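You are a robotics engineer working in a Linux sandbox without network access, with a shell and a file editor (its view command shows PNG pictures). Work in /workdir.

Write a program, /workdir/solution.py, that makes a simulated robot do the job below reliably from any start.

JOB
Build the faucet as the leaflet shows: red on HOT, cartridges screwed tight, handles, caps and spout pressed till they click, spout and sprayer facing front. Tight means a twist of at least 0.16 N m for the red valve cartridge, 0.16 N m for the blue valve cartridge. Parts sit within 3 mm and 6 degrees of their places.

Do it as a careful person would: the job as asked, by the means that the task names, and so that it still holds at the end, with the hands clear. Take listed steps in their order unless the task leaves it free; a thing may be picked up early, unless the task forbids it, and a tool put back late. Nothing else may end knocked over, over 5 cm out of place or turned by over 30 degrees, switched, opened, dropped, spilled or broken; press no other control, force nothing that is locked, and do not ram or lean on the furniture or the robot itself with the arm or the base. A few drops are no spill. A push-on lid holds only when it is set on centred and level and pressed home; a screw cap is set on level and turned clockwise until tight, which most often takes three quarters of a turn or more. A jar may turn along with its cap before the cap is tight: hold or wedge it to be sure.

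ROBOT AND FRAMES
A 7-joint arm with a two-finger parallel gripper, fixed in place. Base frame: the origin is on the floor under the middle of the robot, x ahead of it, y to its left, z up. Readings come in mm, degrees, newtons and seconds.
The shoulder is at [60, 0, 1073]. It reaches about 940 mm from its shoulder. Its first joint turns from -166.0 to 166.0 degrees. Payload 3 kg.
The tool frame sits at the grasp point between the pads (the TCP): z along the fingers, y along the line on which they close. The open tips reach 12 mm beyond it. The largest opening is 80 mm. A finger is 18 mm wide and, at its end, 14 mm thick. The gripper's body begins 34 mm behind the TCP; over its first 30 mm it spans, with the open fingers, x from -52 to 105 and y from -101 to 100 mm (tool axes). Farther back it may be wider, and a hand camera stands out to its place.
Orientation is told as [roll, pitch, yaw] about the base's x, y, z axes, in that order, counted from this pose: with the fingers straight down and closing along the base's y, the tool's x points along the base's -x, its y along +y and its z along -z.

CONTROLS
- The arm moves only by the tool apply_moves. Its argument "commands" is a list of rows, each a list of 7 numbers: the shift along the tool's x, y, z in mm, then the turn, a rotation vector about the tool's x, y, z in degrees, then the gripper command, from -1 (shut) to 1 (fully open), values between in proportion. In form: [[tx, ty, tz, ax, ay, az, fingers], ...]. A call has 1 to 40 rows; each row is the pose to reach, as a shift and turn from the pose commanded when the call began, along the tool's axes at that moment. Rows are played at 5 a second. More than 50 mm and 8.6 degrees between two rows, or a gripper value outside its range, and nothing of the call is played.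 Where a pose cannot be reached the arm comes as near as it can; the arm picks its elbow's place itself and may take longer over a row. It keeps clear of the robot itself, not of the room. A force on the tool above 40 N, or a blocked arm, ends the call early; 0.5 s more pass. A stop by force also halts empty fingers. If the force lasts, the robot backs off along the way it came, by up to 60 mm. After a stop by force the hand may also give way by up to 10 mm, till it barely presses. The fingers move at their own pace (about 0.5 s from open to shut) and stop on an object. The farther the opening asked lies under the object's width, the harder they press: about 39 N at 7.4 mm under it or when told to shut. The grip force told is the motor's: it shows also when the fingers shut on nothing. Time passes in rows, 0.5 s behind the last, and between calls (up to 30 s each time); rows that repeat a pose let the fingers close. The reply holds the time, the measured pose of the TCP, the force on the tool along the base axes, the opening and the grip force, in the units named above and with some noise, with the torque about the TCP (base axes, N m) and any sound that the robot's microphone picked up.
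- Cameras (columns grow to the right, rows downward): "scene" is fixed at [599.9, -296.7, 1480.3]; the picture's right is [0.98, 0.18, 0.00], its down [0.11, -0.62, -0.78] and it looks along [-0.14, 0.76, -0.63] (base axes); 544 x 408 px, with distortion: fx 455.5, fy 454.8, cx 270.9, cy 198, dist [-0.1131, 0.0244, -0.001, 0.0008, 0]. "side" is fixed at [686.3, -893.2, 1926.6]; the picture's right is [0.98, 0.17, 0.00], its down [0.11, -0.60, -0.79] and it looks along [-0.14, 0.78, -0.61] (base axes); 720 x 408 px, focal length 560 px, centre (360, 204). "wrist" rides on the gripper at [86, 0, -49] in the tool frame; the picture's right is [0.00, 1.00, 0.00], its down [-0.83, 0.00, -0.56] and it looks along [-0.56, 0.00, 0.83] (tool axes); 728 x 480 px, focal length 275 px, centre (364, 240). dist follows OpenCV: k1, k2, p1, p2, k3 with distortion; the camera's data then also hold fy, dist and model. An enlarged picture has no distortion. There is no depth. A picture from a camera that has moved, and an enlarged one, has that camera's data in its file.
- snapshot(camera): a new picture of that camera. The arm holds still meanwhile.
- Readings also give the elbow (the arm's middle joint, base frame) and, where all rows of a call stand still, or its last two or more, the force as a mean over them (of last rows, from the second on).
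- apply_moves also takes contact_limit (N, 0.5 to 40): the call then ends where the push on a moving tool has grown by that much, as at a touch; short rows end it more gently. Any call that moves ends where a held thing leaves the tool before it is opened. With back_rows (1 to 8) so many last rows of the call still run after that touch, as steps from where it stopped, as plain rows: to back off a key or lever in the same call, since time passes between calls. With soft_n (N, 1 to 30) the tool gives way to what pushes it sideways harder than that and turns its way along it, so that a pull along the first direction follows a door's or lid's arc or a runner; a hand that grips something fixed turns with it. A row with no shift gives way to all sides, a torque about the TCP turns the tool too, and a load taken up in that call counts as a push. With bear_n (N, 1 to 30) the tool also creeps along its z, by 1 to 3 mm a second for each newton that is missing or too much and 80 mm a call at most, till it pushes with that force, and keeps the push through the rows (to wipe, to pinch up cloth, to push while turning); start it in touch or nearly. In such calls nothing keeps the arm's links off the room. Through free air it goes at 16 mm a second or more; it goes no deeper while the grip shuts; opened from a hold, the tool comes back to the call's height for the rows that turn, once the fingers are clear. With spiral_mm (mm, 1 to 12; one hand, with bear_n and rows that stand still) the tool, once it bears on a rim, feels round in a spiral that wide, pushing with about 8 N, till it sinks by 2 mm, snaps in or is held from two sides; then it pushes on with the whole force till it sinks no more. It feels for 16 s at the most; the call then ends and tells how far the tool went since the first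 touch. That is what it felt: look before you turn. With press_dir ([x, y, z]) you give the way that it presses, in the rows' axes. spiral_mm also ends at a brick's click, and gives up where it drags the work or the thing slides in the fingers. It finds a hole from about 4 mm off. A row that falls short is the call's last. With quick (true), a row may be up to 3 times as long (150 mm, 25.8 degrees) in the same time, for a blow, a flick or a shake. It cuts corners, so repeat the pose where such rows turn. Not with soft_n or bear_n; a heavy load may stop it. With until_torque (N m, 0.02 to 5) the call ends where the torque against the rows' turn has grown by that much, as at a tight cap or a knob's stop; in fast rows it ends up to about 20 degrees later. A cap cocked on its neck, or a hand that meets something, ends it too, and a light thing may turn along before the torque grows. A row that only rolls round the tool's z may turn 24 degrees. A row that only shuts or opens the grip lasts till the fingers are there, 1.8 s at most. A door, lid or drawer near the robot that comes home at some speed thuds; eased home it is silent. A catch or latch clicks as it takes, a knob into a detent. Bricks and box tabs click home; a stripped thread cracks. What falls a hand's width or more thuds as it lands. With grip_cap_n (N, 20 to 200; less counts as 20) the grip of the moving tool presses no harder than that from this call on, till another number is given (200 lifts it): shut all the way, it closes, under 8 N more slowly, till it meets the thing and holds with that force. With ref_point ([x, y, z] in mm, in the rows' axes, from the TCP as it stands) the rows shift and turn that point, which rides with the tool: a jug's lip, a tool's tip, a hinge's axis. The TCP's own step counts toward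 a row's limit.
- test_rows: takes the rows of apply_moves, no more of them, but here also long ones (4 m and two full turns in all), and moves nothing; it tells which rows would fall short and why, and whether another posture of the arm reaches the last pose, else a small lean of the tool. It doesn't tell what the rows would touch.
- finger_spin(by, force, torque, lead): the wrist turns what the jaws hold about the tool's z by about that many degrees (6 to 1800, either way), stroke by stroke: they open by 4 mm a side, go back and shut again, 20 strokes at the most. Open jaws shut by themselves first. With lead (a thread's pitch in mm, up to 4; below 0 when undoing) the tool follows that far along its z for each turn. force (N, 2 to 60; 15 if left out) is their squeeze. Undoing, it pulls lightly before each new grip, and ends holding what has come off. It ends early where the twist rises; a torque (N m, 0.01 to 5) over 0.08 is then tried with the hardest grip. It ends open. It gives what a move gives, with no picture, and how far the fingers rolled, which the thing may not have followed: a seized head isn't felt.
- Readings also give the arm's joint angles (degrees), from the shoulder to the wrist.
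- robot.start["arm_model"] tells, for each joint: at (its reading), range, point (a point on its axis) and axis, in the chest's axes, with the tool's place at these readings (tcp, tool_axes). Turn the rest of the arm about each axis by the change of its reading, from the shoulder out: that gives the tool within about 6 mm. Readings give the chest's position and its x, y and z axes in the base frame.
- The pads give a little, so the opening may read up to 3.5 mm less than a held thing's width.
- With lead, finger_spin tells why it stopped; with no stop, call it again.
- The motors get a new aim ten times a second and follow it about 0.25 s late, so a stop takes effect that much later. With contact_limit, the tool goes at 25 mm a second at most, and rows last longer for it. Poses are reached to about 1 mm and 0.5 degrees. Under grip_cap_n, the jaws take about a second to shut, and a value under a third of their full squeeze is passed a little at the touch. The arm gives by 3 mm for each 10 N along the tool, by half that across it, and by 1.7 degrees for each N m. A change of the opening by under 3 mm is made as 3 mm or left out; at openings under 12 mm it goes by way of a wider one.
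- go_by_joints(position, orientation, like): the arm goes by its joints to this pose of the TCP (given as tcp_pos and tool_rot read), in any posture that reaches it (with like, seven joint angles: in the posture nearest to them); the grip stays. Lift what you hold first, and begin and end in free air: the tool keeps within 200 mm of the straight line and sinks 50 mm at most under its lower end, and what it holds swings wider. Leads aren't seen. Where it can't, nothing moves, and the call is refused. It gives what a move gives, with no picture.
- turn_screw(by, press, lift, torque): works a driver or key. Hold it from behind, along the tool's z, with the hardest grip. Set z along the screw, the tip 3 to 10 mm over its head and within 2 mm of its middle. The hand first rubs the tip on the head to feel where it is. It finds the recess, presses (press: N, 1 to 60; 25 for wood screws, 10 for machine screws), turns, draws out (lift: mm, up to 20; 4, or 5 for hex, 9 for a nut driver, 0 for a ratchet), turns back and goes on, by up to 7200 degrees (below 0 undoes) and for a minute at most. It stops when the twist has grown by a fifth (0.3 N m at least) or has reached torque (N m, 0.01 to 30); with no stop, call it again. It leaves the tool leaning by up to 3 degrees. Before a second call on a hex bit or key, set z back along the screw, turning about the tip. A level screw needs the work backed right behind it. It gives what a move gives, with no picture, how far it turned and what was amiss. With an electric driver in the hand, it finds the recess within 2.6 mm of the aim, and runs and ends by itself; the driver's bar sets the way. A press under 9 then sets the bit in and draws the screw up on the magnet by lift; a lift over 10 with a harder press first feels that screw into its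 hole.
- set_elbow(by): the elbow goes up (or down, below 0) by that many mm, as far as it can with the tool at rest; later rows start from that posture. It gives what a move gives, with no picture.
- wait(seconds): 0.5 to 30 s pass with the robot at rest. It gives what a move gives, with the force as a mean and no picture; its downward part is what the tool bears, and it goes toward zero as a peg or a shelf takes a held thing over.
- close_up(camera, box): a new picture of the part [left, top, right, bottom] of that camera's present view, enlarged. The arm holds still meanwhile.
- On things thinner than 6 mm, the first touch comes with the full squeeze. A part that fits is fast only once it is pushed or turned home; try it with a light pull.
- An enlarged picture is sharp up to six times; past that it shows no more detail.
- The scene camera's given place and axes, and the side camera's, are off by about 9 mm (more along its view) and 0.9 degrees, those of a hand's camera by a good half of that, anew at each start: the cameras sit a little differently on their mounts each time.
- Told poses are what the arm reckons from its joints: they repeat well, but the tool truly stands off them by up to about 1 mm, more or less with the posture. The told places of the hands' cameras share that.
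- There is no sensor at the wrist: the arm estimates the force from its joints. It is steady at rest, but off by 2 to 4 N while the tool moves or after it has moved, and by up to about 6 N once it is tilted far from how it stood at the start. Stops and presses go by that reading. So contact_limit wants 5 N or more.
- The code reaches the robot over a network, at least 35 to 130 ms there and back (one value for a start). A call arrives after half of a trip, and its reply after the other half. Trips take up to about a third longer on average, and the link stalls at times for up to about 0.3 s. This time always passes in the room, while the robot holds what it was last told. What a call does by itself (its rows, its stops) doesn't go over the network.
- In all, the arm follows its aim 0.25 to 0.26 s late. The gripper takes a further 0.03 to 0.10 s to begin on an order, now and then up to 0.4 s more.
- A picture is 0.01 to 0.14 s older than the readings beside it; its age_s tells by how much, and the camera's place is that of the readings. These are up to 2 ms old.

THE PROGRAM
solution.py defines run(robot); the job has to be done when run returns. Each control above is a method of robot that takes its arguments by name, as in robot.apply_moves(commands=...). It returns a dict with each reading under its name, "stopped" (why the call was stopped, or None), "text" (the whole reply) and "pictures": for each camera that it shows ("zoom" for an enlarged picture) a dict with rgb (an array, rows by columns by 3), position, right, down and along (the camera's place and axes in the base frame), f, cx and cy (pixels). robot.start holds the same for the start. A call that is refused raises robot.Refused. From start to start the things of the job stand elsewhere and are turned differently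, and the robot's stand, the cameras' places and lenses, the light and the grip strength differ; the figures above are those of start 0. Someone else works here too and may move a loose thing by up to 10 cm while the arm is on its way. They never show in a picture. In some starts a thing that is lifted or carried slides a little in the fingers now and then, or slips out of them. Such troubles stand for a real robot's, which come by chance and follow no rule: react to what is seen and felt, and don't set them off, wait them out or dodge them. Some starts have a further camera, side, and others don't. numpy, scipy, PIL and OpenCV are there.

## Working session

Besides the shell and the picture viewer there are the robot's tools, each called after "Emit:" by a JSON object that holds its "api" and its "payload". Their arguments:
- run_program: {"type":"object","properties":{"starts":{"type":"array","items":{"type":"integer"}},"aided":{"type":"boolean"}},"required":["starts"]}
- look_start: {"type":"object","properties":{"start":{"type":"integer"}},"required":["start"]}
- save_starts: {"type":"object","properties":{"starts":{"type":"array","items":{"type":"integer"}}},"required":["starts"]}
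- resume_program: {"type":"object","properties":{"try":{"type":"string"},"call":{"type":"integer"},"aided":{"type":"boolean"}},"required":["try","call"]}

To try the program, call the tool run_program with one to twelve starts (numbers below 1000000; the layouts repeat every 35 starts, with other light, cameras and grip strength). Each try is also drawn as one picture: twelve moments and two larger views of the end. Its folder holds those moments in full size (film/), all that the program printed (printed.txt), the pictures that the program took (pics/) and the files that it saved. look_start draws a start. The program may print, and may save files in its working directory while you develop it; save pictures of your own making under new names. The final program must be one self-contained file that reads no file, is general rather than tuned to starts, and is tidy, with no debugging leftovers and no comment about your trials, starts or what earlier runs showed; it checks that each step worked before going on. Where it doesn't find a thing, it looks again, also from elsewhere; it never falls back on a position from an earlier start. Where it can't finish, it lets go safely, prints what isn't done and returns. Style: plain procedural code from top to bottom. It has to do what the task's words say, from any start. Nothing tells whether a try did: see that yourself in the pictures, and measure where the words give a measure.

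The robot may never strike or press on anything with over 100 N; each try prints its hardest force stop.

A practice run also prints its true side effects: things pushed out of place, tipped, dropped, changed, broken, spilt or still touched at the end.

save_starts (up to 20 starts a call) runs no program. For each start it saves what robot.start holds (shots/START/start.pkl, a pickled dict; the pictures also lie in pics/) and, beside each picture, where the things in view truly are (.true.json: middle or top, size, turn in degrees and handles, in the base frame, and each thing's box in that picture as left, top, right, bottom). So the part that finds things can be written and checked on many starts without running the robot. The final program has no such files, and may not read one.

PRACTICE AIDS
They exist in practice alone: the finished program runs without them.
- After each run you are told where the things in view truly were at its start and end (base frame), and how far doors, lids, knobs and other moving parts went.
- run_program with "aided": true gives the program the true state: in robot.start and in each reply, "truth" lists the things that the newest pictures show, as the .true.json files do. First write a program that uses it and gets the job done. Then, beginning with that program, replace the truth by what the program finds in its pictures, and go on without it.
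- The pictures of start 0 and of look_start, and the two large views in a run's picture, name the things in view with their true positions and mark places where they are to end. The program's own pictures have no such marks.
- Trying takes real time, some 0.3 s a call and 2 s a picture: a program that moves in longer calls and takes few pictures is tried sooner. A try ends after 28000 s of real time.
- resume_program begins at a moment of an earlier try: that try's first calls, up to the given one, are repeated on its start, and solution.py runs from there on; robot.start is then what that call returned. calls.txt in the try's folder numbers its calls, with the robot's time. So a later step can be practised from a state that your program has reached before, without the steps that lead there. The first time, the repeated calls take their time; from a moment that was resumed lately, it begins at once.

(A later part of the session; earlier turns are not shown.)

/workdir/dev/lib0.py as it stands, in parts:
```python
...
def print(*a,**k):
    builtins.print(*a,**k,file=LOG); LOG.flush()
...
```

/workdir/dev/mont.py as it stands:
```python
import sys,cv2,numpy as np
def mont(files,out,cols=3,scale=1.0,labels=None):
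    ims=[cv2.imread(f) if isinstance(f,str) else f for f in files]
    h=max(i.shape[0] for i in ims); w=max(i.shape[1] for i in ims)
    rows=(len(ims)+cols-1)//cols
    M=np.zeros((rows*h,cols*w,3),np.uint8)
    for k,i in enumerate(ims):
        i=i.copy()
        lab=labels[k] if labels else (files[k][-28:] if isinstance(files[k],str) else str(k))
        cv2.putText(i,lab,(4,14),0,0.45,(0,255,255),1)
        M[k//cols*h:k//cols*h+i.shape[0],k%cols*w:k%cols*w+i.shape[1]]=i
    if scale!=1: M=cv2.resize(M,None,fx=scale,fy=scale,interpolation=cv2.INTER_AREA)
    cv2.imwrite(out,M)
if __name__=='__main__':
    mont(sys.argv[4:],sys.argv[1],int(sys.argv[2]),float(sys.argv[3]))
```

```bash
cd /workdir; mkdir -p src; cat > src/a_vision.py <<'EOF'
"""Builds the faucet kit: finds the parts with the hand camera, then fits them in the leaflet's order.

Lengths are in mm and angles in degrees. A pose is a pair (position, rotation matrix).
"""
import cv2
import numpy as np
from scipy.spatial.transform import Rotation

UP = np.array([0., 0., 1.])
DARK, RED, BLUE, BRASS, PLAIN = range(5)


class Trouble(Exception):
    """A step did not come out as it should."""


# ---------------------------------------------------------------- poses

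def unit(v):
    return v / (np.linalg.norm(v, axis=-1, keepdims=True) + 1e-12)


def turn(vector):
    return Rotation.from_rotvec(np.array(vector, float), degrees=True).as_matrix()


def turn_of(rot):
    return Rotation.from_matrix(rot).as_rotvec(degrees=True)


def yawed(angle):
    return turn([0, 0, angle])


def angle_between(a, b):
    return np.degrees(np.arccos(np.clip(unit(a) @ unit(b), -1, 1)))


def swing(a, b):
    """The shortest turn that takes direction a to direction b."""
    axis = np.cross(a, b)
    return turn(angle_between(a, b) * unit(axis if axis.any() else np.cross(a, [1, 2, 3])))


def chain(a, b):
    return a[0] + a[1] @ b[0], a[1] @ b[1]


def inverse(a):
    return -a[1].T @ a[0], a[1].T


def point_of(pose, point):
    return pose[0] + np.array(point, float) @ pose[1].T


def shifted(pose, by):
    return pose[0] + by, pose[1]


# ---------------------------------------------------------------- shapes of the kit

def solid(profile, at=(0, 0, 0), axis=(0, 0, 1)):
    """A solid of revolution from rows (radius, height, tint of the stretch that follows)."""
    profile = np.array(profile, float)
    low = profile[:, 1].min() - 1
    fill = np.zeros((int((profile[:, 1].max() - low + 2) * 4), int((profile[:, 0].max() + 2) * 4)), np.uint8)
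    cv2.fillPoly(fill, [np.round((profile[:, :2] - [0, low]) * 4).astype(np.int32)], 1)
    return dict(profile=profile, at=np.array(at, float), axes=swing(UP, np.array(axis, float)).T, low=low,
                fill=cv2.erode(fill, np.ones((3, 3), np.uint8)))


def cartridge_shape(tint):
    return [solid([(0, 0, BRASS), (8, 0, BRASS), (8.75, 1, BRASS), (8.75, 14.1, BRASS), (13.45, 14.1, BRASS),
                   (13.45, 25.9, tint), (13.3, 30.6, tint), (4.9, 30.8, BRASS), (4.9, 52.1, BRASS),
                   (3.9, 53.1, BRASS), (0, 53.1, BRASS)])]


def handle_shape(tint):
    return [solid([(0, 0, DARK), (13.6, 0, DARK), (13.6, 0.7, tint), (13.6, 7.3, DARK), (22.1, 14.4, DARK),
                   (22.1, 26.8, DARK), (18.5, 31.4, DARK), (16.5, 31.4, tint), (12.4, 31.4, DARK),
                   (4.1, 31.4, BRASS), (4.1, 38, BRASS), (3.1, 39, BRASS), (0, 39, BRASS)])]


def cap_shape(tint):
    return [solid([(0, 0, tint), (9.5, 0, tint), (9.5, 11, tint), (6.5, 12.8, tint), (3.2, 13.7, tint), (0, 14, tint)])]


def cover_shape():
    return [solid([(0, 0, DARK), (23.9, 0, DARK), (23.9, 2.5, DARK), (21.45, 6.6, DARK), (21.45, 28.2, DARK),
                   (17.8, 36.3, DARK), (0, 36.3, DARK)])]


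def collar_shape():
    return [solid([(0, 0, DARK), (21.9, 0, DARK), (21.9, 17.8, DARK), (0, 17.8, DARK)])]


def arc_point(angle):
    """A point on the middle line of the spout's bend, 0 at the stem and 180 at the nozzle."""
    return np.array([0, 58 * np.cos(np.radians(angle)) - 58, 151 + 58 * np.sin(np.radians(angle))])


def spout_shape():
    shape = [solid([(0, 0, DARK), (14.8, 0, DARK), (14.8, 50.7, DARK), (10.1, 54.7, DARK), (10.1, 151, PLAIN),
                    (0, 151, PLAIN)]),
             solid([(0, 113, DARK), (12.2, 113, DARK), (12.2, 137, DARK), (10.1, 137, DARK), (10.1, 151, PLAIN),
                    (0, 151, PLAIN)], (0, -116, 0))]
    for angle in range(0, 180, 15):
        start, run = arc_point(angle), arc_point(angle + 15) - arc_point(angle)
        length = np.linalg.norm(run)
        shape.append(solid([(0, 0, PLAIN), (10.09, 0, PLAIN), (10.1, 0.01, DARK), (10.1, length, PLAIN),
                            (0, length, PLAIN)], start, run))
    return shape


def sprayer_shape():
    return [solid([(0, 0, DARK), (9.8, 0, DARK), (9.8, 23, DARK), (14.8, 23, DARK), (14.8, 32.4, DARK),
                   (12.4, 35.6, DARK), (13.3, 103.5, DARK), (10.3, 107.5, DARK), (0, 107.5, DARK)]),
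            solid([(0, 0, DARK), (10.7, 0, DARK), (14.6, 30.9, DARK), (12, 30.9, PLAIN), (0, 30.9, PLAIN)],
                  (0, 1.5, 102.6), (0, -0.962, -0.272))]


def seat_solid(x):
    return solid([(0, 36.3, PLAIN), (13.7, 36.3, BRASS), (13.7, 49.8, BRASS), (13, 50.5, BRASS), (10.4, 50.5, BRASS),
                  (9.7, 49.8, PLAIN), (9.7, 37.3, PLAIN), (0, 37.3, PLAIN)], (x, 0, 0))


def dot_solid(x, tint):
    return solid([(0, 21.3, PLAIN), (6, 21.3, PLAIN), (6, 22.3, PLAIN), (4.9, 22.3, tint), (0, 22.3, tint)], (x, -41.8, 0))


# The body's frame: origin under the middle of its slab, x from HOT to the sprayer's holder, y to its back.
HOT, POST, COLD, HOLDER = -135, -35, 65, 140
BODY = [seat_solid(HOT), seat_solid(COLD), dot_solid(-166, RED), dot_solid(34, BLUE),
        solid([(0, 36.3, PLAIN), (7.7, 36.3, BRASS), (7.7, 78.7, BRASS), (6.7, 79.7, BRASS), (0, 79.7, BRASS)], (POST, 0, 0)),
        solid([(0, 22.3, DARK), (18.8, 22.3, DARK), (18.8, 47.3, DARK), (18.1, 48, DARK), (0, 48, DARK)], (HOLDER, 0, 0))]


# ---------------------------------------------------------------- fitting outlines to pictures

def make_view(picture, mount):
    """A picture split into tints. mount is the shared correction (shift, turn) of its camera's told pose."""
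    log = np.log(picture['rgb'].astype(np.float32) + 16)
    tints = np.dstack([-log.mean(2), log[..., 0] - log[..., 1], log[..., 2] - log[..., 0], log[..., 1] - log[..., 2]])
    return dict(tints=tints, mount=mount, place=np.array(picture['position'], float), f=picture['f'],
                axes=np.array([picture['right'], picture['down'], picture['along']], float),
                middle=np.array([picture['cx'], picture['cy']]), blurred={}, clear=np.ones(log.shape[:2], np.uint8))


def camera(view):
    return view['place'] + view['mount'][:3] @ view['axes'], turn(view['mount'][3:]) @ view['axes']


def project(view, points):
    eye, axes = camera(view)
    q = (points - eye) @ axes.T
    depth = np.maximum(q[..., 2], 1.0)
    return q[..., :2] / depth[..., None] * view['f'] + view['middle'], depth


def in_sight(view, pixels):
    height, width = view['clear'].shape
    inside = (pixels > 3).all(-1) & (pixels < [width - 4, height - 4]).all(-1)
    inside[inside] = view['clear'][pixels[inside][:, 1].astype(int), pixels[inside][:, 0].astype(int)] > 0
    return inside


def solid_edges(piece, eye):
    """Rows (point, direction along the edge, direction off the surface, tint) of a solid's rims and silhouettes."""
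    eye = piece['axes'] @ (eye - piece['at'])
    corners, tint = piece['profile'][:, :2], piece['profile'][:-1, 2]
    runs = np.diff(corners, axis=0)
    lengths = np.linalg.norm(runs, axis=1)
    runs = runs / lengths[:, None]
    normals = runs[:, ::-1] * [1, -1]
    distance, bearing = np.hypot(eye[0], eye[1]), np.arctan2(eye[1], eye[0])
    rows = []
    for i, (r, z) in enumerate(corners[:-1]):
        if i and r > 0:
            a = np.linspace(0, 2 * np.pi, int(16 + 2 * round(r)), endpoint=False)
            c, s, o = np.cos(a), np.sin(a), np.zeros_like(a)
            facing = [normals[k, 0] * (distance * np.cos(a - bearing) - r) + normals[k, 1] * (eye[2] - z) > 0
                      for k in (i - 1, i)]
            convex = runs[i - 1] @ normals[i] > 0
            for k, sign in ((0, 1), (1, -1)):
                out, up = sign * runs[i - 1 + k]
                shows = facing[k] & np.where(facing[1 - k], tint[i] != tint[i - 1], convex)
                rows.append(np.array([r * c, r * s, z + o, -s, c, o, out * c, out * s, up + o, tint[i - 1 + k] + o]).T[shows])
        if normals[i, 0] > 0.3 and lengths[i] > 1.9:
            count = max(1, int(lengths[i] / 2 + 0.3))
            rs, zs = (corners[i] + np.outer((np.arange(count) + 0.5) / count * lengths[i], runs[i])).T
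            cosine = (rs - normals[i, 1] * (eye[2] - zs) / normals[i, 0]) / distance
            for sign in (1, -1):
                a = bearing + sign * np.arccos(np.clip(cosine, -1, 1))
                c, s, o = np.cos(a), np.sin(a), np.zeros_like(a)
                rows.append(np.array([rs * c, rs * s, zs, runs[i, 0] * c, runs[i, 0] * s, runs[i, 1] + o, normals[i, 0] * c,
                                      normals[i, 0] * s, normals[i, 1] + o, tint[i] + o]).T[abs(cosine) < 1])
    rows = np.vstack(rows)
    rows[:, :9] = (rows[:, :9].reshape(-1, 3, 3) @ piece['axes']).reshape(-1, 9)
    rows[:, :3] += piece['at']
    return rows[rows[:, 9] != PLAIN]


def hidden(shape, points, eye):
    """Which points the shape hides from the eye."""
    steps = np.r_[np.arange(1, 12, 0.75), np.arange(12, 70, 2.5), np.arange(70, 240 if len(shape) > 9 else 0, 6)]
    rays = points[:, None] + unit(eye - points)[:, None] * steps[:, None]
    hit = np.zeros(len(points), bool)
    for piece in shape:
        q = (rays - piece['at']) @ piece['axes'].T
        row = np.clip((q[..., 2] - piece['low']) * 4 + 0.5, 0, piece['fill'].shape[0] - 1).astype(int)
        column = np.minimum(np.hypot(q[..., 0], q[..., 1]) * 4 + 0.5, piece['fill'].shape[1] - 1).astype(int)
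        hit |= piece['fill'][row, column].any(1)
    return hit


def outline(shape, pose, view):
    """The shape's visible edge points with their pixels, outward directions, mm per pixel and tints."""
    eye = point_of(inverse(pose), camera(view)[0])
    rows = np.vstack([solid_edges(piece, eye) for piece in shape])
    rows = rows[in_sight(view, project(view, point_of(pose, rows[:, :3]))[0])]
    rows = rows[~hidden(shape, rows[:, :3], eye)]
    points = point_of(pose, rows[:, :3] + 0.05 * np.array([0 * rows[:, :3], rows[:, 3:6], rows[:, 6:9]]))
    (pixels, along, off), depth = project(view, points)
    normals = unit(along - pixels)[:, ::-1] * [1, -1]
    normals *= np.sign((normals * (off - pixels)).sum(1))[:, None]
    return points[0], pixels, normals, depth[0] / view['f'], rows[:, 9].astype(int)


def find_edges(view, pixels, normals, tint, reach):
    """How many pixels along each normal the tint falls off, and how clearly."""
    step = max(0.7, reach / 10)
    level = int(round(np.log2(max(step, 1.0))))
    if level not in view['blurred']:
        view['blurred'][level] = cv2.GaussianBlur(view['tints'], (0, 0), 0.7 * 2 ** level)
    count = max(3, int(reach / step))
    offsets = np.arange(-count - 2, count + 3) * step
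    at = (pixels[:, None] - 0.5 + normals[:, None] * offsets[:, None]).astype(np.float32)
    each = np.arange(len(pixels))
    values = cv2.remap(view['blurred'][level], at[..., 0], at[..., 1], cv2.INTER_LINEAR,
                       borderMode=cv2.BORDER_REPLICATE)[each, :, tint]
    drop = values[:, :-2] - values[:, 2:]
    peak = (drop[:, 1:-1] >= drop[:, :-2]) & (drop[:, 1:-1] >= drop[:, 2:])
    merit = np.minimum(drop[:, 1:-1], 0.25 + 0.2 * drop[:, 1:-1]) * peak * np.exp(-0.7 * (offsets[2:-2] / offsets[-3]) ** 2)
    k = merit.argmax(1) + 1
    a, b, c = drop[each, k - 1], drop[each, k], drop[each, k + 1]
    shift = offsets[k + 1] + step * np.clip(0.5 * (a - c) / np.minimum(a - 2 * b + c, -1e-6), -1, 1)
    return shift, np.clip((b - 0.03) / 0.12, 0, 1) * (merit.max(1) > 0)


def fit(shape, pose, views, slack, reaches, pivot=(0, 0, 0), frame=np.eye(3), mount_slack=(0,) * 6):
    """Moves the pose till the shape's outline lies on the pictures' edges; gives it with the share that matches.

    slack is how unsure the pose is: three shifts and three turns about the pivot, along the frame's axes.
    With mount_slack the mount of the views' camera is fitted too.
    """
    slack = np.r_[slack, mount_slack] + 1e-9
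    pivot = np.array(pivot, float)
    centre, rot, moved, score = point_of(pose, pivot), pose[1], np.zeros(12), 0
    for reach in reaches:
        rows = []
        for view in views:
            points, pixels, normals, scale, tint = outline(shape, (centre - rot @ pivot, rot), view)
            if len(points) < 8:
                continue
            shift, trust = find_edges(view, pixels, normals, tint, reach / np.median(scale))
            eye, axes = camera(view)
            seen = np.c_[normals, -(normals * (pixels - view['middle'])).sum(1) / view['f']]
            push = seen @ axes
            rows.append(np.c_[push @ frame, np.radians(np.cross(points - centre, push) @ frame), -seen,
                              np.radians(np.cross((points - eye) @ axes.T, seen)), shift * scale, trust, scale])
        if not rows:
            return pose, 0
        rows = np.vstack(rows)
        slope, (miss, trust, scale) = rows[:, :12] * slack, rows[:, 12:].T
        step = np.zeros(12)
        for spread in (0.6, 0.6, 0.6, 0.3, 0.3, 0.3, 0.3):
            weight = 4 * trust / (1 + scale ** 2) / (1 + ((miss - slope @ step) / (reach * spread)) ** 2) ** 2
            step = np.linalg.solve((slope.T * weight) @ slope + np.eye(12), (slope.T * weight) @ miss - moved)
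        score = np.mean(trust * (abs(miss - slope @ step) < np.hypot(0.5, 0.6 * scale)))
        moved, step = moved + step, step * slack
        centre, rot = centre + frame @ step[:3], turn(frame @ step[3:6]) @ rot
        views[0]['mount'] += step[6:]
    return (centre - rot @ pivot, rot), score
EOF
cat > dev/common.py <<'EOF'
import sys,pickle,glob,time,numpy as np,cv2
sys.path.insert(0,'/workdir/dev')
from mont import mont
def load(*names):
    src=''.join(open(f'/workdir/src/{n}.py').read()+'\n\n' for n in names) if names else ''.join(open(f).read()+'\n\n' for f in sorted(glob.glob('/workdir/src/[a-y]_*.py')))
    open('/tmp/joined.py','w').write(src)
    exec(compile(src,'/tmp/joined.py','exec'),sys._getframe(1).f_globals)
SURV={int(f.split('start')[1].split('/')[0]):f for f in sorted(glob.glob('/workdir/runs/*/survey.pkl'))}
def surv(s): return pickle.load(open(SURV[s],'rb'))
def draw(G,shape,pose,view,img):
    pts,px,nr,mm,t=G['outline'](shape,pose,view)
    for u,c in zip(px,t): cv2.circle(img,tuple(np.round((u-0.5)*8).astype(int)),7,[(0,255,0),(255,255,0),(0,255,255),(255,0,255)][c],-1,cv2.LINE_AA,3)
    return img
EOF
cat > /tmp/t.py <<'EOF'
import sys; sys.path.insert(0,'/workdir/dev')
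from common import *
load('a_vision')
CAMAXES=np.array([[0,1,0],[-.827,0,-.562],[-.562,0,.827]])
def mask(view,w=80):
    R=view['axes'].T@CAMAXES; p=view['place']-R@[86,0,-49]
    for s in(1,-1):
        for ys,zs in (((-1,16),(-10,14)),((6,28),(-36,-8))):
            P=np.array([(x,s*(w/2+y),z) for x in(-13,13) for y in ys for z in zs])@R.T+p
            cv2.fillConvexPoly(view['clear'],cv2.convexHull(project(view,P)[0].astype(np.int32)),0)
    return view
rng=np.random.default_rng(0)
for s in SURV:
    o=surv(s); b=[t for t in o['truth'] if t['name']=='faucet body'][0]
    T=np.array([*b['centre'][:2],752.]); out=[]
    for sel in (0,1):
        m=np.zeros(6); V=[mask(make_view(c[sel],m)) for c in o['cal']]+([mask(make_view(p,m)) for p in o['survey'][3:]] if sel==0 else [])
        t=time.time()
        pose,sc=fit(BODY,(T+rng.normal(0,4,3),yawed(b['yaw']+rng.normal())),V,[8,8,8,0,0,2],(12,10,8,5,3,2,1.2,1),mount_slack=[6,6,6,.6,.6,.6])
        print(s,sel,(pose[0]-T).round(2),round(turn_of(pose[1])[2]-b['yaw'],2),m.round(2),round(sc,2),[round(fit(BODY,pose,[v],[0]*6,(1,))[1],2) for v in V[:5]],round(time.time()-t,1))
EOF
python3 /tmp/t.py | sed 's/np.float64//g'
```

```text
0 0 [0.47 0.52 0.47] -0.14 [ 1.66  1.15 -4.7  -0.28  0.35  0.21] 0.72 [(0.76), (0.78), (0.78), (0.85), (0.7)] 0.4
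0 1 [0.32 0.49 0.42] -0.11 [ 1.25  0.9  -4.81 -0.22  0.25  0.2 ] 0.8 [(0.81), (0.8), (0.82), (0.82), (0.77)] 0.2
10 0 [0.17 0.42 0.54] 0.39 [ 1.66  1.11 -5.11  0.35  0.04 -0.08] 0.61 [(0.51), (0.54), (0.57), (0.73), (0.82)] 0.4
10 1 [-0.05  0.4   0.85] 0.24 [ 1.57  1.07 -5.22  0.41 -0.02 -0.21] 0.69 [(0.59), (0.56), (0.66), (0.8), (0.85)] 0.2
6 0 [-0.45  1.05 -1.66] 0.11 [ 1.73  0.29 -5.06 -0.14 -0.43  0.57] 0.52 [(0.55), (0.6), (0.49), (0.51), (0.47)] 0.4
6 1 [-0.88  0.84 -0.74] 0.07 [ 1.83  0.7  -5.94 -0.1  -0.38  0.46] 0.63 [(0.68), (0.63), (0.66), (0.61), (0.6)] 0.2
12 0 [ 0.15  0.96 -0.33] 0.66 [ 1.69 -1.06  0.81 -0.38 -0.42  0.18] 0.61 [(0.64), (0.71), (0.67), (0.58), (0.57)] 0.4
12 1 [0.16 0.9  0.14] 0.77 [ 1.51 -0.54  0.63 -0.47 -0.48  0.32] 0.71 [(0.71), (0.74), (0.77), (0.58), (0.67)] 0.2
13 0 [ 0.77 -0.6   0.5 ] -0.17 [ 2.49 -0.5  -0.82 -0.56 -0.65 -0.76] 0.75 [(0.79), (0.73), (0.83), (0.8), (0.81)] 0.4
13 1 [ 0.7  -0.6   0.63] -0.12 [ 2.49 -0.45 -0.83 -0.57 -0.66 -0.68] 0.82 [(0.83), (0.74), (0.85), (0.82), (0.82)] 0.2
19 0 [-0.39 -0.07 -0.62] -0.04 [ 3.77 -5.23  0.03 -0.36  0.11 -0.45] 0.63 [(0.73), (0.76), (0.61), (0.64), (0.66)] 0.4
19 1 [-0.39  0.25 -0.14] 0.04 [ 3.43 -5.3  -0.21 -0.26  0.02 -0.45] 0.75 [(0.75), (0.74), (0.77), (0.76), (0.69)] 0.2
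2 0 [-0.17 -0.35 -0.22] 0.29 [ 3.49 -2.35 -7.56 -0.22  0.3   0.43] 0.63 [(0.74), (0.73), (0.71), (0.61), (0.57)] 0.4
2 1 [-0.17 -0.48 -0.34] 0.35 [ 3.45 -2.64 -7.64 -0.17  0.28  0.52] 0.75 [(0.78), (0.77), (0.81), (0.66), (0.66)] 0.3
20 0 [-0.47 -0.33 -0.83] 0.13 [ 0.92 -0.84 -7.71 -0.13  0.35 -0.13] 0.42 [(0.41), (0.36), (0.45), (0.4), (0.44)] 0.4
20 1 [-0.98  0.14 -0.55] 0.24 [ 1.02  0.13 -8.41 -0.17  0.35 -0.2 ] 0.5 [(0.55), (0.44), (0.5), (0.54), (0.47)] 0.3
22 0 [1.02 0.87 0.77] -0.11 [ 0.9   3.94  1.25 -0.1  -0.12 -0.67] 0.43 [(0.45), (0.45), (0.37), (0.44), (0.61)] 0.4
22 1 [ 1.04  0.31 -0.82] -0.05 [ 0.44  2.43  1.3   0.23 -0.21 -0.64] 0.54 [(0.43), (0.5), (0.5), (0.58), (0.74)] 0.2
26 0 [-0.05  1.43  0.38] -0.12 [-7.08  0.3   0.85 -0.68 -0.24 -0.12] 0.44 [(0.53), (0.48), (0.37), (0.43), (0.61)] 0.4
26 1 [-0.16  1.44  0.32] -0.02 [-7.21 -0.1   0.85 -0.52 -0.33 -0.02] 0.53 [(0.55), (0.53), (0.36), (0.51), (0.65)] 0.3
3 0 [0.31 0.77 0.17] 0.45 [ 1.58  0.5  -0.16 -0.32  0.13  0.03] 0.61 [(0.64), (0.73), (0.56), (0.62), (0.76)] 0.4
3 1 [0.09 0.59 0.31] 0.6 [ 1.53  0.01 -0.36 -0.19  0.07  0.12] 0.74 [(0.7), (0.78), (0.65), (0.76), (0.88)] 0.3
32 0 [-0.06 -0.85 -0.25] 0.34 [0.35 1.72 3.04 0.29 0.2  0.45] 0.53 [(0.6), (0.62), (0.56), (0.55), (0.55)] 0.4
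32 1 [-0.03 -0.63 -0.87] 0.53 [0.63 1.33 3.35 0.3  0.15 0.71] 0.7 [(0.69), (0.71), (0.78), (0.61), (0.68)] 0.3
34 0 [-0.65  0.49  0.69] -0.13 [ 1.76 -4.83  4.01  0.02 -0.25  0.35] 0.64 [(0.68), (0.63), (0.62), (0.73), (0.76)] 0.4
34 1 [-0.9   0.47  0.14] 0.01 [ 1.46 -5.12  4.44 -0.05 -0.31  0.47] 0.73 [(0.68), (0.63), (0.83), (0.76), (0.7)] 0.3
7 0 [ 0.26 -0.07  0.24] -0.14 [-2.83 -2.3  -2.3  -0.26 -0.03 -0.48] 0.45 [(0.49), (0.45), (0.42), (0.5), (0.59)] 0.3
7 1 [ 0.59 -0.3  -1.  ] -0.07 [-2.84 -3.95 -2.06  0.08  0.02 -0.44] 0.58 [(0.53), (0.48), (0.52), (0.63), (0.77)] 0.2
8 0 [-1.25 -0.9   0.47] 0.1 [-6.33  4.06  1.05  0.41 -0.15 -0.08] 0.56 [(0.62), (0.64), (0.65), (0.6), (0.58)] 0.4
8 1 [-1.24 -0.81  0.51] 0.28 [-6.42  4.04  0.88  0.41 -0.24  0.07] 0.7 [(0.75), (0.64), (0.78), (0.69), (0.63)] 0.2
```

```bash
cd /workdir; cat >> /tmp/t.py <<'EOF'
EOF
python3 - <<'EOF'
import sys; sys.path.insert(0,'/workdir/dev')
src=open('/tmp/t.py').read().split('rng=')[0]
exec(src)
ims=[]
for s in (20,7,22,0):
    o=surv(s); print(s,{k:v for k,v in o['cal'][0][0].items() if k not in('rgb','position','right','down','along')},{k:v for k,v in o['cal'][0][1].items() if k not in('rgb','position','right','down','along')})
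    b=[t for t in o['truth'] if t['name']=='faucet body'][0]; T=np.array([*b['centre'][:2],752.])
    m=np.zeros(6); V=[mask(make_view(c[1],m)) for c in o['cal']]
    pose,sc=fit(BODY,(T,yawed(b['yaw'])),V,[8,8,8,0,0,2],(12,10,8,5,3,2,1.2,1),mount_slack=[6,6,6,.6,.6,.6])
    for k in (0,2):
        for j,piece in enumerate(BODY):
            pts,px,nr,mm,t=outline([piece],pose,V[k])
            if len(pts)<8: continue
            sh,tr=find_edges(V[k],px,nr,t,1.5/np.median(mm))
            A=np.c_[nr,np.ones(len(nr))]; w=tr>0.3
            if w.sum()>8: x=np.linalg.lstsq(A[w],(sh*mm)[w],rcond=None)[0]; print('  view',k,'piece',j,'trust %.2f'%tr.mean(),'dx,dy,dr',x.round(2),'rms %.2f'%np.std((sh*mm)[w]-A[w]@x),'mm/px %.2f'%mm.mean())
    img=draw(globals(),BODY,pose,V[2],o['cal'][2][1]['rgb'][...,::-1].copy()); ims.append(img)
mont(ims,'/tmp/m.png',2,1.1)
EOF
```

```text
20 {'f': 274.6, 'cx': 364.0, 'cy': 240.0, 'age_s': 0.03} {'f': 348.8, 'cx': 324.0, 'cy': 269.9, 'age_s': 0.054}
  view 0 piece 0 trust 1.00 dx,dy,dr [ 0.1  -0.16  0.41] rms 0.28 mm/px 0.37
  view 0 piece 1 trust 0.85 dx,dy,dr [-0.1   0.19 -0.03] rms 0.94 mm/px 0.68
  view 0 piece 3 trust 1.00 dx,dy,dr [-0.46  0.2  -0.74] rms 0.09 mm/px 0.70
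  view 0 piece 4 trust 0.87 dx,dy,dr [ 0.12  0.27 -0.35] rms 0.48 mm/px 0.49
  view 0 piece 5 trust 0.99 dx,dy,dr [-0.53  0.37 -0.62] rms 0.24 mm/px 0.83
  view 2 piece 0 trust 0.93 dx,dy,dr [0.19 0.15 0.29] rms 0.64 mm/px 0.51
  view 2 piece 1 trust 0.87 dx,dy,dr [0.26 0.16 0.24] rms 0.68 mm/px 0.52
  view 2 piece 2 trust 1.00 dx,dy,dr [ 0.59  0.14 -0.56] rms 0.05 mm/px 0.53
  view 2 piece 3 trust 1.00 dx,dy,dr [ 0.27 -0.32 -0.47] rms 0.05 mm/px 0.54
  view 2 piece 4 trust 0.82 dx,dy,dr [ 0.17  0.41 -0.25] rms 0.55 mm/px 0.50
  view 2 piece 5 trust 0.87 dx,dy,dr [ 0.04 -0.32 -0.33] rms 0.22 mm/px 0.55
7 {'f': 274.6, 'cx': 364.0, 'cy': 240.0, 'age_s': 0.048} {'f': 350.5, 'cx': 263.3, 'cy': 270.6, 'age_s': 0.052}
  view 0 piece 0 trust 0.88 dx,dy,dr [-0.08  0.14  0.06] rms 0.86 mm/px 0.67
  view 0 piece 1 trust 0.96 dx,dy,dr [-0.03 -0.43  0.16] rms 0.44 mm/px 0.36
  view 0 piece 2 trust 1.00 dx,dy,dr [-0.34  0.58 -0.49] rms 0.28 mm/px 0.78
  view 0 piece 3 trust 1.00 dx,dy,dr [ 0.11 -0.24 -0.31] rms 0.07 mm/px 0.47
  view 0 piece 4 trust 0.78 dx,dy,dr [-0.21  0.11 -0.34] rms 0.45 mm/px 0.48
  view 2 piece 0 trust 0.95 dx,dy,dr [-0.17 -0.17  0.13] rms 0.61 mm/px 0.50
  view 2 piece 1 trust 0.91 dx,dy,dr [0.36 0.02 0.3 ] rms 0.60 mm/px 0.51
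  view 2 piece 3 trust 0.81 dx,dy,dr [ 0.09  0.44 -0.49] rms 0.13 mm/px 0.57
  view 2 piece 4 trust 0.78 dx,dy,dr [ 0.   -0.13 -0.37] rms 0.41 mm/px 0.49
22 {'f': 274.6, 'cx': 364.0, 'cy': 240.0, 'age_s': 0.099} {'f': 351.4, 'cx': 262.1, 'cy': 268.8, 'age_s': 0.099}
  view 0 piece 0 trust 0.85 dx,dy,dr [-0.2   0.13  0.03] rms 0.74 mm/px 0.65
  view 0 piece 1 trust 0.81 dx,dy,dr [ 0.36 -0.66  0.35] rms 0.43 mm/px 0.36
  view 0 piece 2 trust 1.00 dx,dy,dr [-0.35 -0.02 -0.8 ] rms 0.11 mm/px 0.77
  view 0 piece 3 trust 1.00 dx,dy,dr [ 0.1  -0.64 -0.35] rms 0.03 mm/px 0.46
  view 0 piece 4 trust 0.59 dx,dy,dr [-0.7  -0.51 -0.33] rms 0.24 mm/px 0.47
  view 2 piece 0 trust 0.89 dx,dy,dr [ 0.1  -0.02  0.02] rms 0.56 mm/px 0.49
  view 2 piece 1 trust 0.82 dx,dy,dr [ 0.25 -0.02  0.33] rms 0.58 mm/px 0.51
  view 2 piece 3 trust 0.96 dx,dy,dr [ 0.34  0.45 -0.58] rms 0.15 mm/px 0.56
  view 2 piece 4 trust 0.59 dx,dy,dr [ 0.11  0.06 -0.54] rms 0.45 mm/px 0.48
0 {'f': 274.6, 'cx': 364.0, 'cy': 240.0, 'age_s': 0.031} {'f': 350.5, 'cx': 324.4, 'cy': 270.6, 'age_s': 0.017}
  view 0 piece 0 trust 1.00 dx,dy,dr [ 0.5  -0.03  0.06] rms 0.23 mm/px 0.37
  view 0 piece 1 trust 0.98 dx,dy,dr [-0.01 -0.03 -0.01] rms 0.51 mm/px 0.67
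  view 0 piece 3 trust 1.00 dx,dy,dr [-0.13 -0.31 -0.19] rms 0.06 mm/px 0.67
  view 0 piece 4 trust 0.85 dx,dy,dr [-0.13 -0.33 -0.14] rms 0.30 mm/px 0.48
  view 0 piece 5 trust 1.00 dx,dy,dr [-0.14 -0.03 -0.16] rms 0.21 mm/px 0.81
  view 2 piece 0 trust 0.95 dx,dy,dr [-0.07 -0.06 -0.02] rms 0.35 mm/px 0.51
  view 2 piece 1 trust 0.95 dx,dy,dr [-0.08  0.19 -0.02] rms 0.41 mm/px 0.51
  view 2 piece 2 trust 1.00 dx,dy,dr [ 0.06  0.11 -0.13] rms 0.06 mm/px 0.53
  view 2 piece 3 trust 1.00 dx,dy,dr [ 0.17 -0.07 -0.12] rms 0.04 mm/px 0.53
  view 2 piece 4 trust 0.87 dx,dy,dr [-0.14 -0.35 -0.26] rms 0.36 mm/px 0.49
  view 2 piece 5 trust 0.95 dx,dy,dr [ 0.14 -0.1  -0.19] rms 0.35 mm/px 0.53
```

View /tmp/m.png

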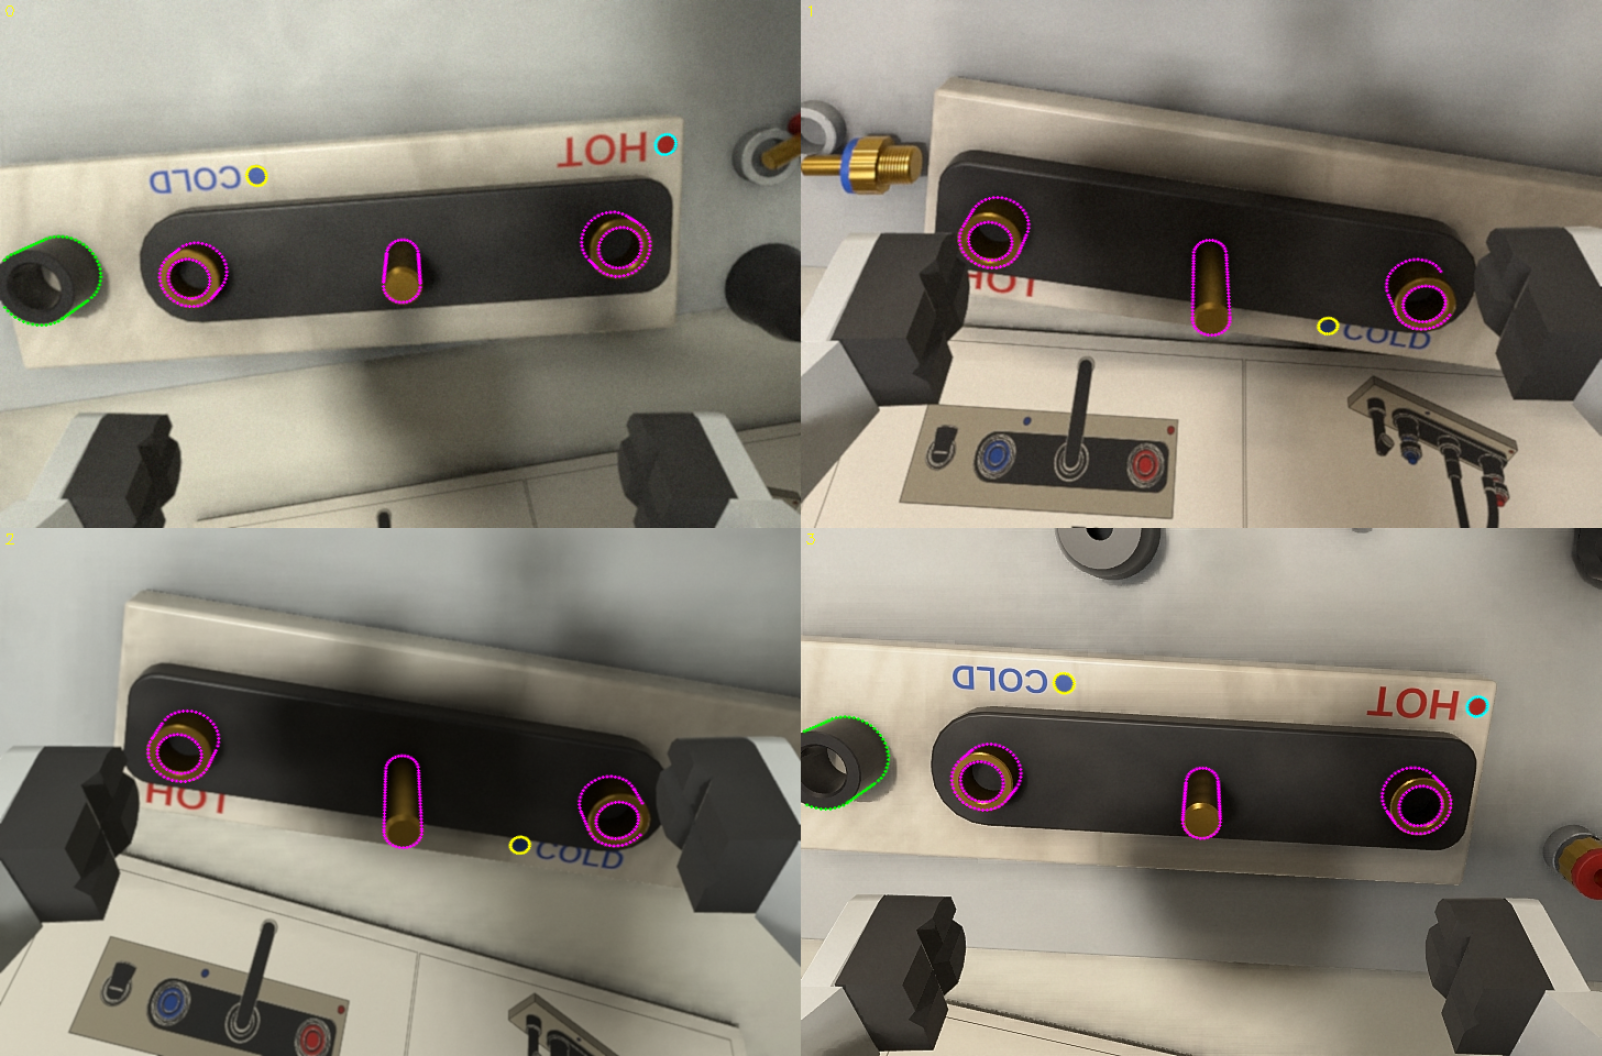

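```bash
cd /workdir; python3 - <<'EOF'
s=open('src/a_vision.py').read()
a=s.index('def make_view'); b=s.index('def camera(')
s=s[:a]+'''def make_view(picture, mount):
    """A picture split into tints. mount is the shared correction (shift, turn) of its camera's told pose."""
    rgb = picture['rgb'].astype(np.float32)
    red, green, blue = np.log(rgb + 16).transpose(2, 0, 1)
    tints = np.dstack([-(red + green + blue) / 3, red - green, blue - red, green - blue])
    return dict(rgb=cv2.GaussianBlur(rgb, (0, 0), 0.6), tints=tints, blurred={}, clear=np.ones(red.shape, np.uint8),
                mount=mount, place=np.array(picture['position'], float), f=picture['f'],
                axes=np.array([picture['right'], picture['down'], picture['along']], float),
                middle=np.array([picture['cx'], picture['cy']]))


'''+s[b:]
a=s.index('def find_edges'); b=s.index('def fit(')
s=s[:a]+'''def sample(image, pixels, normals, offsets):
    at = (pixels[:, None] - 0.5 + normals[:, None] * offsets[..., None]).astype(np.float32)
    return cv2.remap(image, at[..., 0], at[..., 1], cv2.INTER_LINEAR, borderMode=cv2.BORDER_REPLICATE)


def find_edges(view, pixels, normals, tint, reach):
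    """How many pixels along each normal the tint falls off, and how clearly."""
    step = max(0.7, reach / 10)
    level = int(round(np.log2(max(step, 1.0))))
    if level not in view['blurred']:
        view['blurred'][level] = cv2.GaussianBlur(view['tints'], (0, 0), 0.7 * 2 ** level)
    count = max(3, int(reach / step))
    offsets = np.arange(-count - 1, count + 2) * step
    each = np.arange(len(pixels))
    values = sample(view['blurred'][level], pixels, normals, np.r_[offsets[0] - step, offsets, offsets[-1] + step])
    drop = values[each, :-2, tint] - values[each, 2:, tint]
    peak = (drop[:, 1:-1] >= drop[:, :-2]) & (drop[:, 1:-1] >= drop[:, 2:])
    merit = np.minimum(drop, 0.25 + 0.2 * drop)[:, 1:-1] * peak * np.exp(-0.7 * (offsets[1:-1] / offsets[-2]) ** 2)
    best = merit.argmax(1) + 1
    shift = offsets[best]
    # Blur shifts an edge in the logarithmic tints, so its exact place is taken from the plain colours.
    for _ in range(2):
        colours = sample(view['rgb'], pixels, normals, shift[:, None] + np.linspace(-WIN, WIN, 9))
        contrast = colours[:, 0] - colours[:, -1]
        inside = ((colours - colours[:, -1:]) * contrast[:, None]).sum(2) / ((contrast ** 2).sum(1)[:, None] + 1)
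        shift = shift + WIN / 4 * (np.clip(inside, 0, 1).sum(1) - 4.5)
    return shift, np.clip((drop[each, best] - 0.03) / 0.12, 0, 1) * (merit.max(1) > 0)


'''+s[b:]
s=s.replace("UP = np.array","WIN=2\nUP = np.array",1)
open('src/a_vision.py','w').write(s)
EOF
python3 - <<'EOF'
import sys; sys.path.insert(0,'/workdir/dev')
src=open('/tmp/t.py').read().split('rng=')[0]
exec(src)
mv=make_view
for WIN,gam in ((2,1),(3,1),(2,2.2),(3,2.2)):
  def make_view(p,m):
    v=mv(p,m); v['rgb']=cv2.GaussianBlur((255*(p['rgb']/255)**gam).astype(np.float32),(0,0),0.6); return v
  print('WIN',WIN,'gamma',gam); rows=[];dm=[];scs=[]
  for s in SURV:
    o=surv(s)
    b=[t for t in o['truth'] if t['name']=='faucet body'][0]; T=np.array([*b['centre'][:2],752.]); M=[]
    for sel in (0,1):
        m=np.zeros(6); V=[mask(make_view(c[sel],m)) for c in o['cal']]
        pose,sc=fit(BODY,(T,yawed(b['yaw'])),V,[8,8,8,0,0,2],(12,10,8,5,3,2,1.2,1),mount_slack=[6,6,6,.6,.6,.6]); M.append(np.r_[m,pose[0][2]-752])
    dm.append(M[0]-M[1]); scs.append([sc,M[1][6]])
    row=[]
    for j,piece in enumerate(BODY):
        d=[]
        for v in V:
            pts,px,nr,mm,t=outline([piece],pose,v)
            if len(pts)<8: continue
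            sh,tr=find_edges(v,px,nr,t,1.5/np.median(mm)); d+=list((sh*mm)[tr>.3])
        row.append(np.mean(d))
    rows.append(row)
  print(' dr mean',np.nanmean(rows,0).round(2),'std',np.nanstd(rows,0).round(2),'snap-zoom rms',np.sqrt(np.mean(np.square(dm),0)).round(2),'score mean/min',np.mean(scs,0)[0].round(2),np.min(scs,0)[0].round(2),'z',np.mean(scs,0)[1].round(2),np.std(scs,0)[1].round(2))
EOF
```

```text
WIN 2 gamma 1
 dr mean [ 0.06  0.01 -0.07 -0.07 -0.13 -0.22] std [0.05 0.06 0.08 0.11 0.05 0.08] snap-zoom rms [0.18 0.17 0.15 0.05 0.04 0.06 0.15] score mean/min 0.72 0.65 z 0.22 0.39
WIN 3 gamma 1
 dr mean [ 0.1   0.01 -0.09 -0.08 -0.13 -0.22] std [0.07 0.09 0.07 0.1  0.08 0.06] snap-zoom rms [0.23 0.2  0.22 0.04 0.05 0.08 0.17] score mean/min 0.69 0.61 z 0.16 0.38
WIN 2 gamma 2.2
 dr mean [-0.17 -0.17  0.02 -0.02 -0.42 -0.1 ] std [0.11 0.07 0.05 0.09 0.07 0.02] snap-zoom rms [0.13 0.16 0.13 0.03 0.03 0.03 0.11] score mean/min 0.68 0.62 z 0.27 0.41
WIN 3 gamma 2.2
 dr mean [-0.17 -0.19  0.01 -0.04 -0.47 -0.07] std [0.13 0.08 0.06 0.09 0.1  0.02] snap-zoom rms [0.17 0.17 0.13 0.03 0.04 0.06 0.15] score mean/min 0.63 0.58 z 0.23 0.39
```

```bash
cd /workdir; sed -i 's/^WIN=2$//; s/np.linspace(-WIN, WIN, 9)/np.linspace(-2, 2, 9)/; s|shift + WIN / 4 \* (|shift + 0.5 * (|' src/a_vision.py; cat > /tmp/t2.py <<'EOF'
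exec(open('/tmp/t.py').read().split('rng=')[0])
def calibrated(s):
    o=surv(s); b=[t for t in o['truth'] if t['name']=='faucet body'][0]; T=np.array([*b['centre'][:2],752.])
    m=np.zeros(6); V=[mask(make_view(c[1],m)) for c in o['cal']]
    pose,sc=fit(BODY,(T,yawed(b['yaw'])),V,[8,8,8,0,0,2],(12,10,8,5,3,2,1.2,1),mount_slack=[6,6,6,.6,.6,.6])
    return o,pose,[mask(make_view(p,m)) for p in o['survey']]
def marks(view):
    if 'marks' not in view:
        tints=cv2.GaussianBlur(view['tints'],(0,0),0.7)
        ground=cv2.morphologyEx(cv2.medianBlur(tints[...,DARK],5),cv2.MORPH_OPEN,np.ones((61,61),np.uint8))
        light=tints[...,DARK]<np.percentile(tints[...,DARK],40)
        t=tints-np.median(tints[light],0)
        t[...,DARK]=tints[...,DARK]-ground
        t[...,RED]-=np.maximum(t[...,BRASS],0)*0.7
        view['marks']=np.clip((t-[0.5,0.2,0.25,0.3])/[0.4,0.25,0.25,0.25],0,1).astype(np.float32)
    return view['marks']
def carve(views,points):
    tot=0;cnt=0;low=1
    for v in views:
        px=project(v,points)[0]; ok=in_sight(v,px)[...,None]
        val=cv2.remap(marks(v),(px-0.5).astype(np.float32),None,cv2.INTER_LINEAR)
        tot=tot+val*ok; cnt=cnt+ok; low=np.minimum(low,np.where(ok,val,1))
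    return tot/np.maximum(cnt,2),low*(cnt>=2)
if __name__=='__main__':
  ims=[]
  for s in map(int,sys.argv[1:]):
    o,body,V=calibrated(s)
    b=np.degrees(np.arctan2(body[0][1],body[0][0]-60))
    g=np.stack(np.meshgrid(np.arange(280,-400,-3.),np.arange(600,-600,-3.),[0],indexing='ij'),-1)[:,:,0]@yawed(b).T+body[0]
    for z in (10,28,70):
        mean,low=carve(V,g+[0,0,z])
        im=np.dstack([mean[...,BLUE],mean[...,BRASS]*.7,mean[...,RED]])+low[...,:1]*.5+mean[...,:1]*.2
        ims.append((np.clip(im,0,1)*255).astype(np.uint8))
  mont(ims,'/tmp/m.png',3,1.3)
EOF
rm -f /tmp/m.png; python3 /tmp/t2.py 6 20 22 32
```

```text
(no output)
```

View /tmp/m.png

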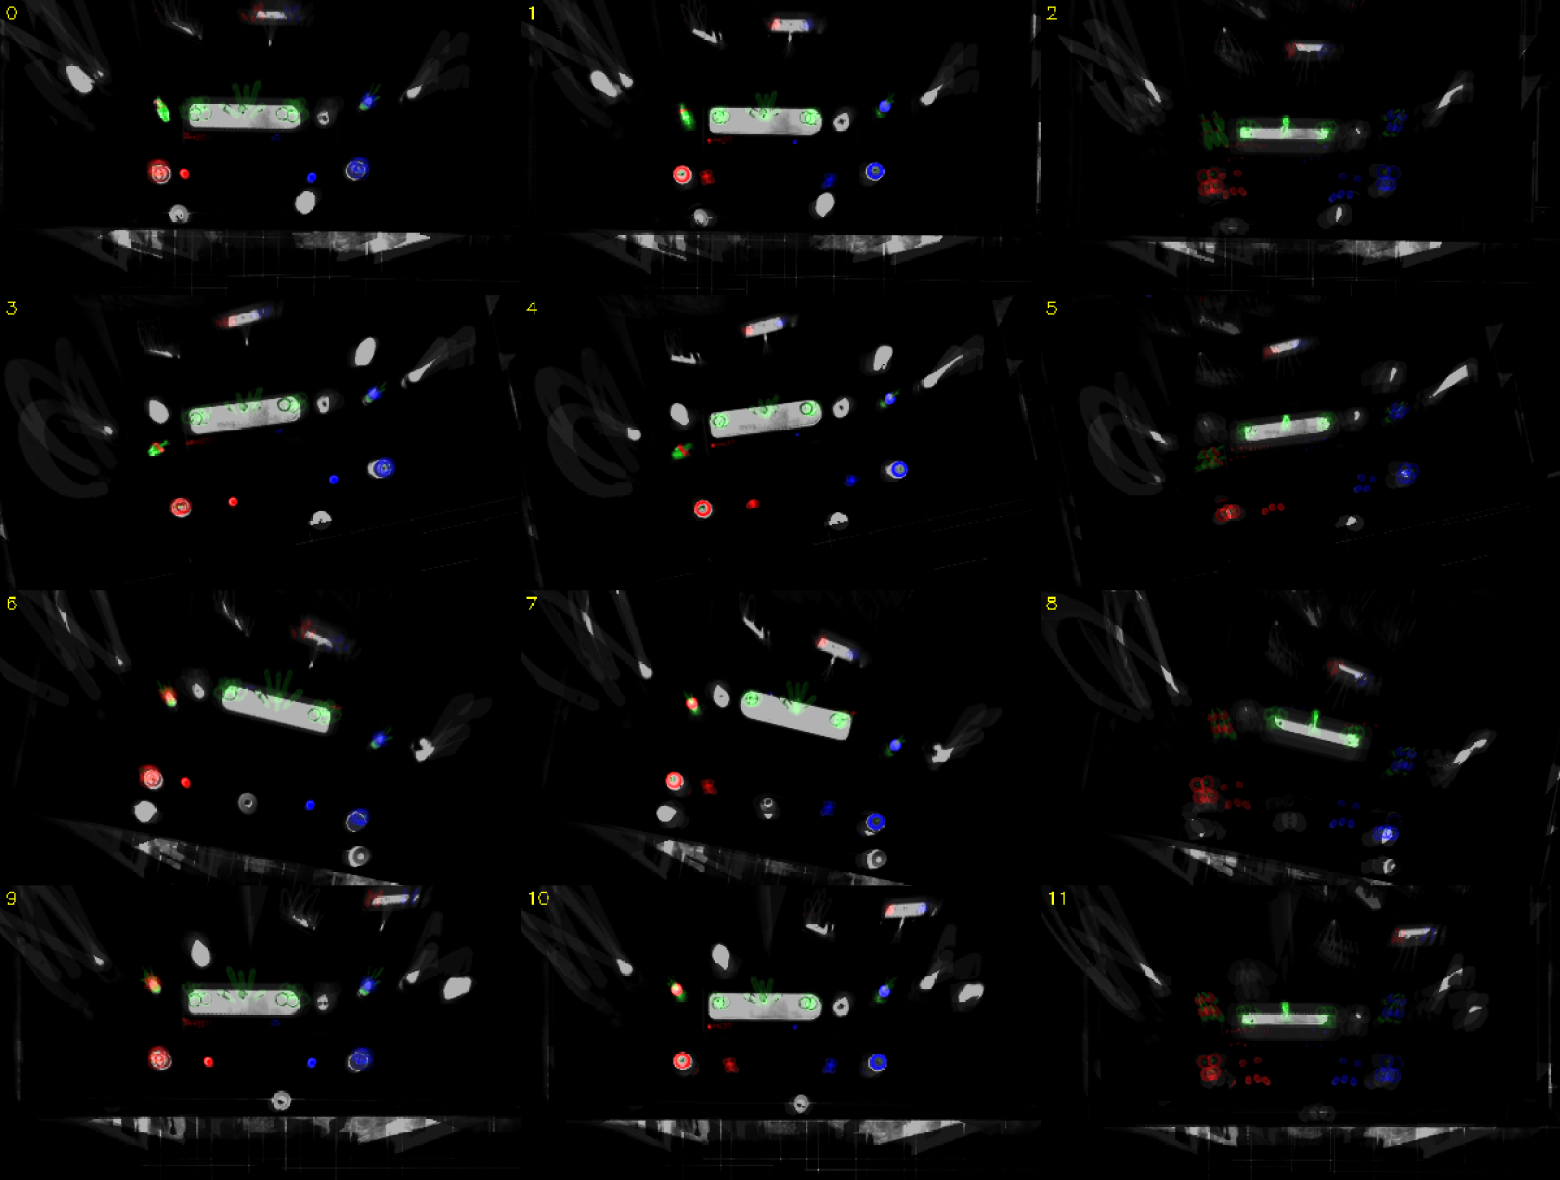

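```bash
cd /workdir; cat > /tmp/t3.py <<'EOF'
__name__='x'
exec(open('/tmp/t2.py').read())
ims=[]
for s in SURV:
    o,body,V=calibrated(s)
    bd=[t for t in o['truth'] if t['name']=='gray kit board'][0]
    B=(np.array([*bd['centre'][:2],740.]),yawed(bd['yaw']))
    g=point_of(B,np.stack(np.meshgrid(np.arange(450,-300,-3.),np.arange(-720,720,3.),[0],indexing='ij'),-1)[:,:,0][...,[1,0,2]])
    st=[]
    for v in V:
        px=project(v,g)[0]; ok=in_sight(v,px)[...,None]
        st.append(np.where(ok,cv2.remap(v['rgb'],(px-.5).astype(np.float32),None,cv2.INTER_LINEAR),np.nan))
    im=np.nan_to_num(np.nanmedian(st,0))[...,::-1].astype(np.uint8).copy()
    for x in (-600,-550,550,600): cv2.line(im,((x+720)//3,0),((x+720)//3,250),(0,0,255),1)
    for y in (200,250): cv2.line(im,(0,(450-y)//3),(480,(450-y)//3),(0,0,255),1)
    ims.append(im)
mont(ims,'/tmp/m.png',3,1.1,labels=[str(s) for s in SURV])
EOF
rm -f /tmp/m.png; python3 /tmp/t3.py 2>/dev/null
```

```text
(no output)
```

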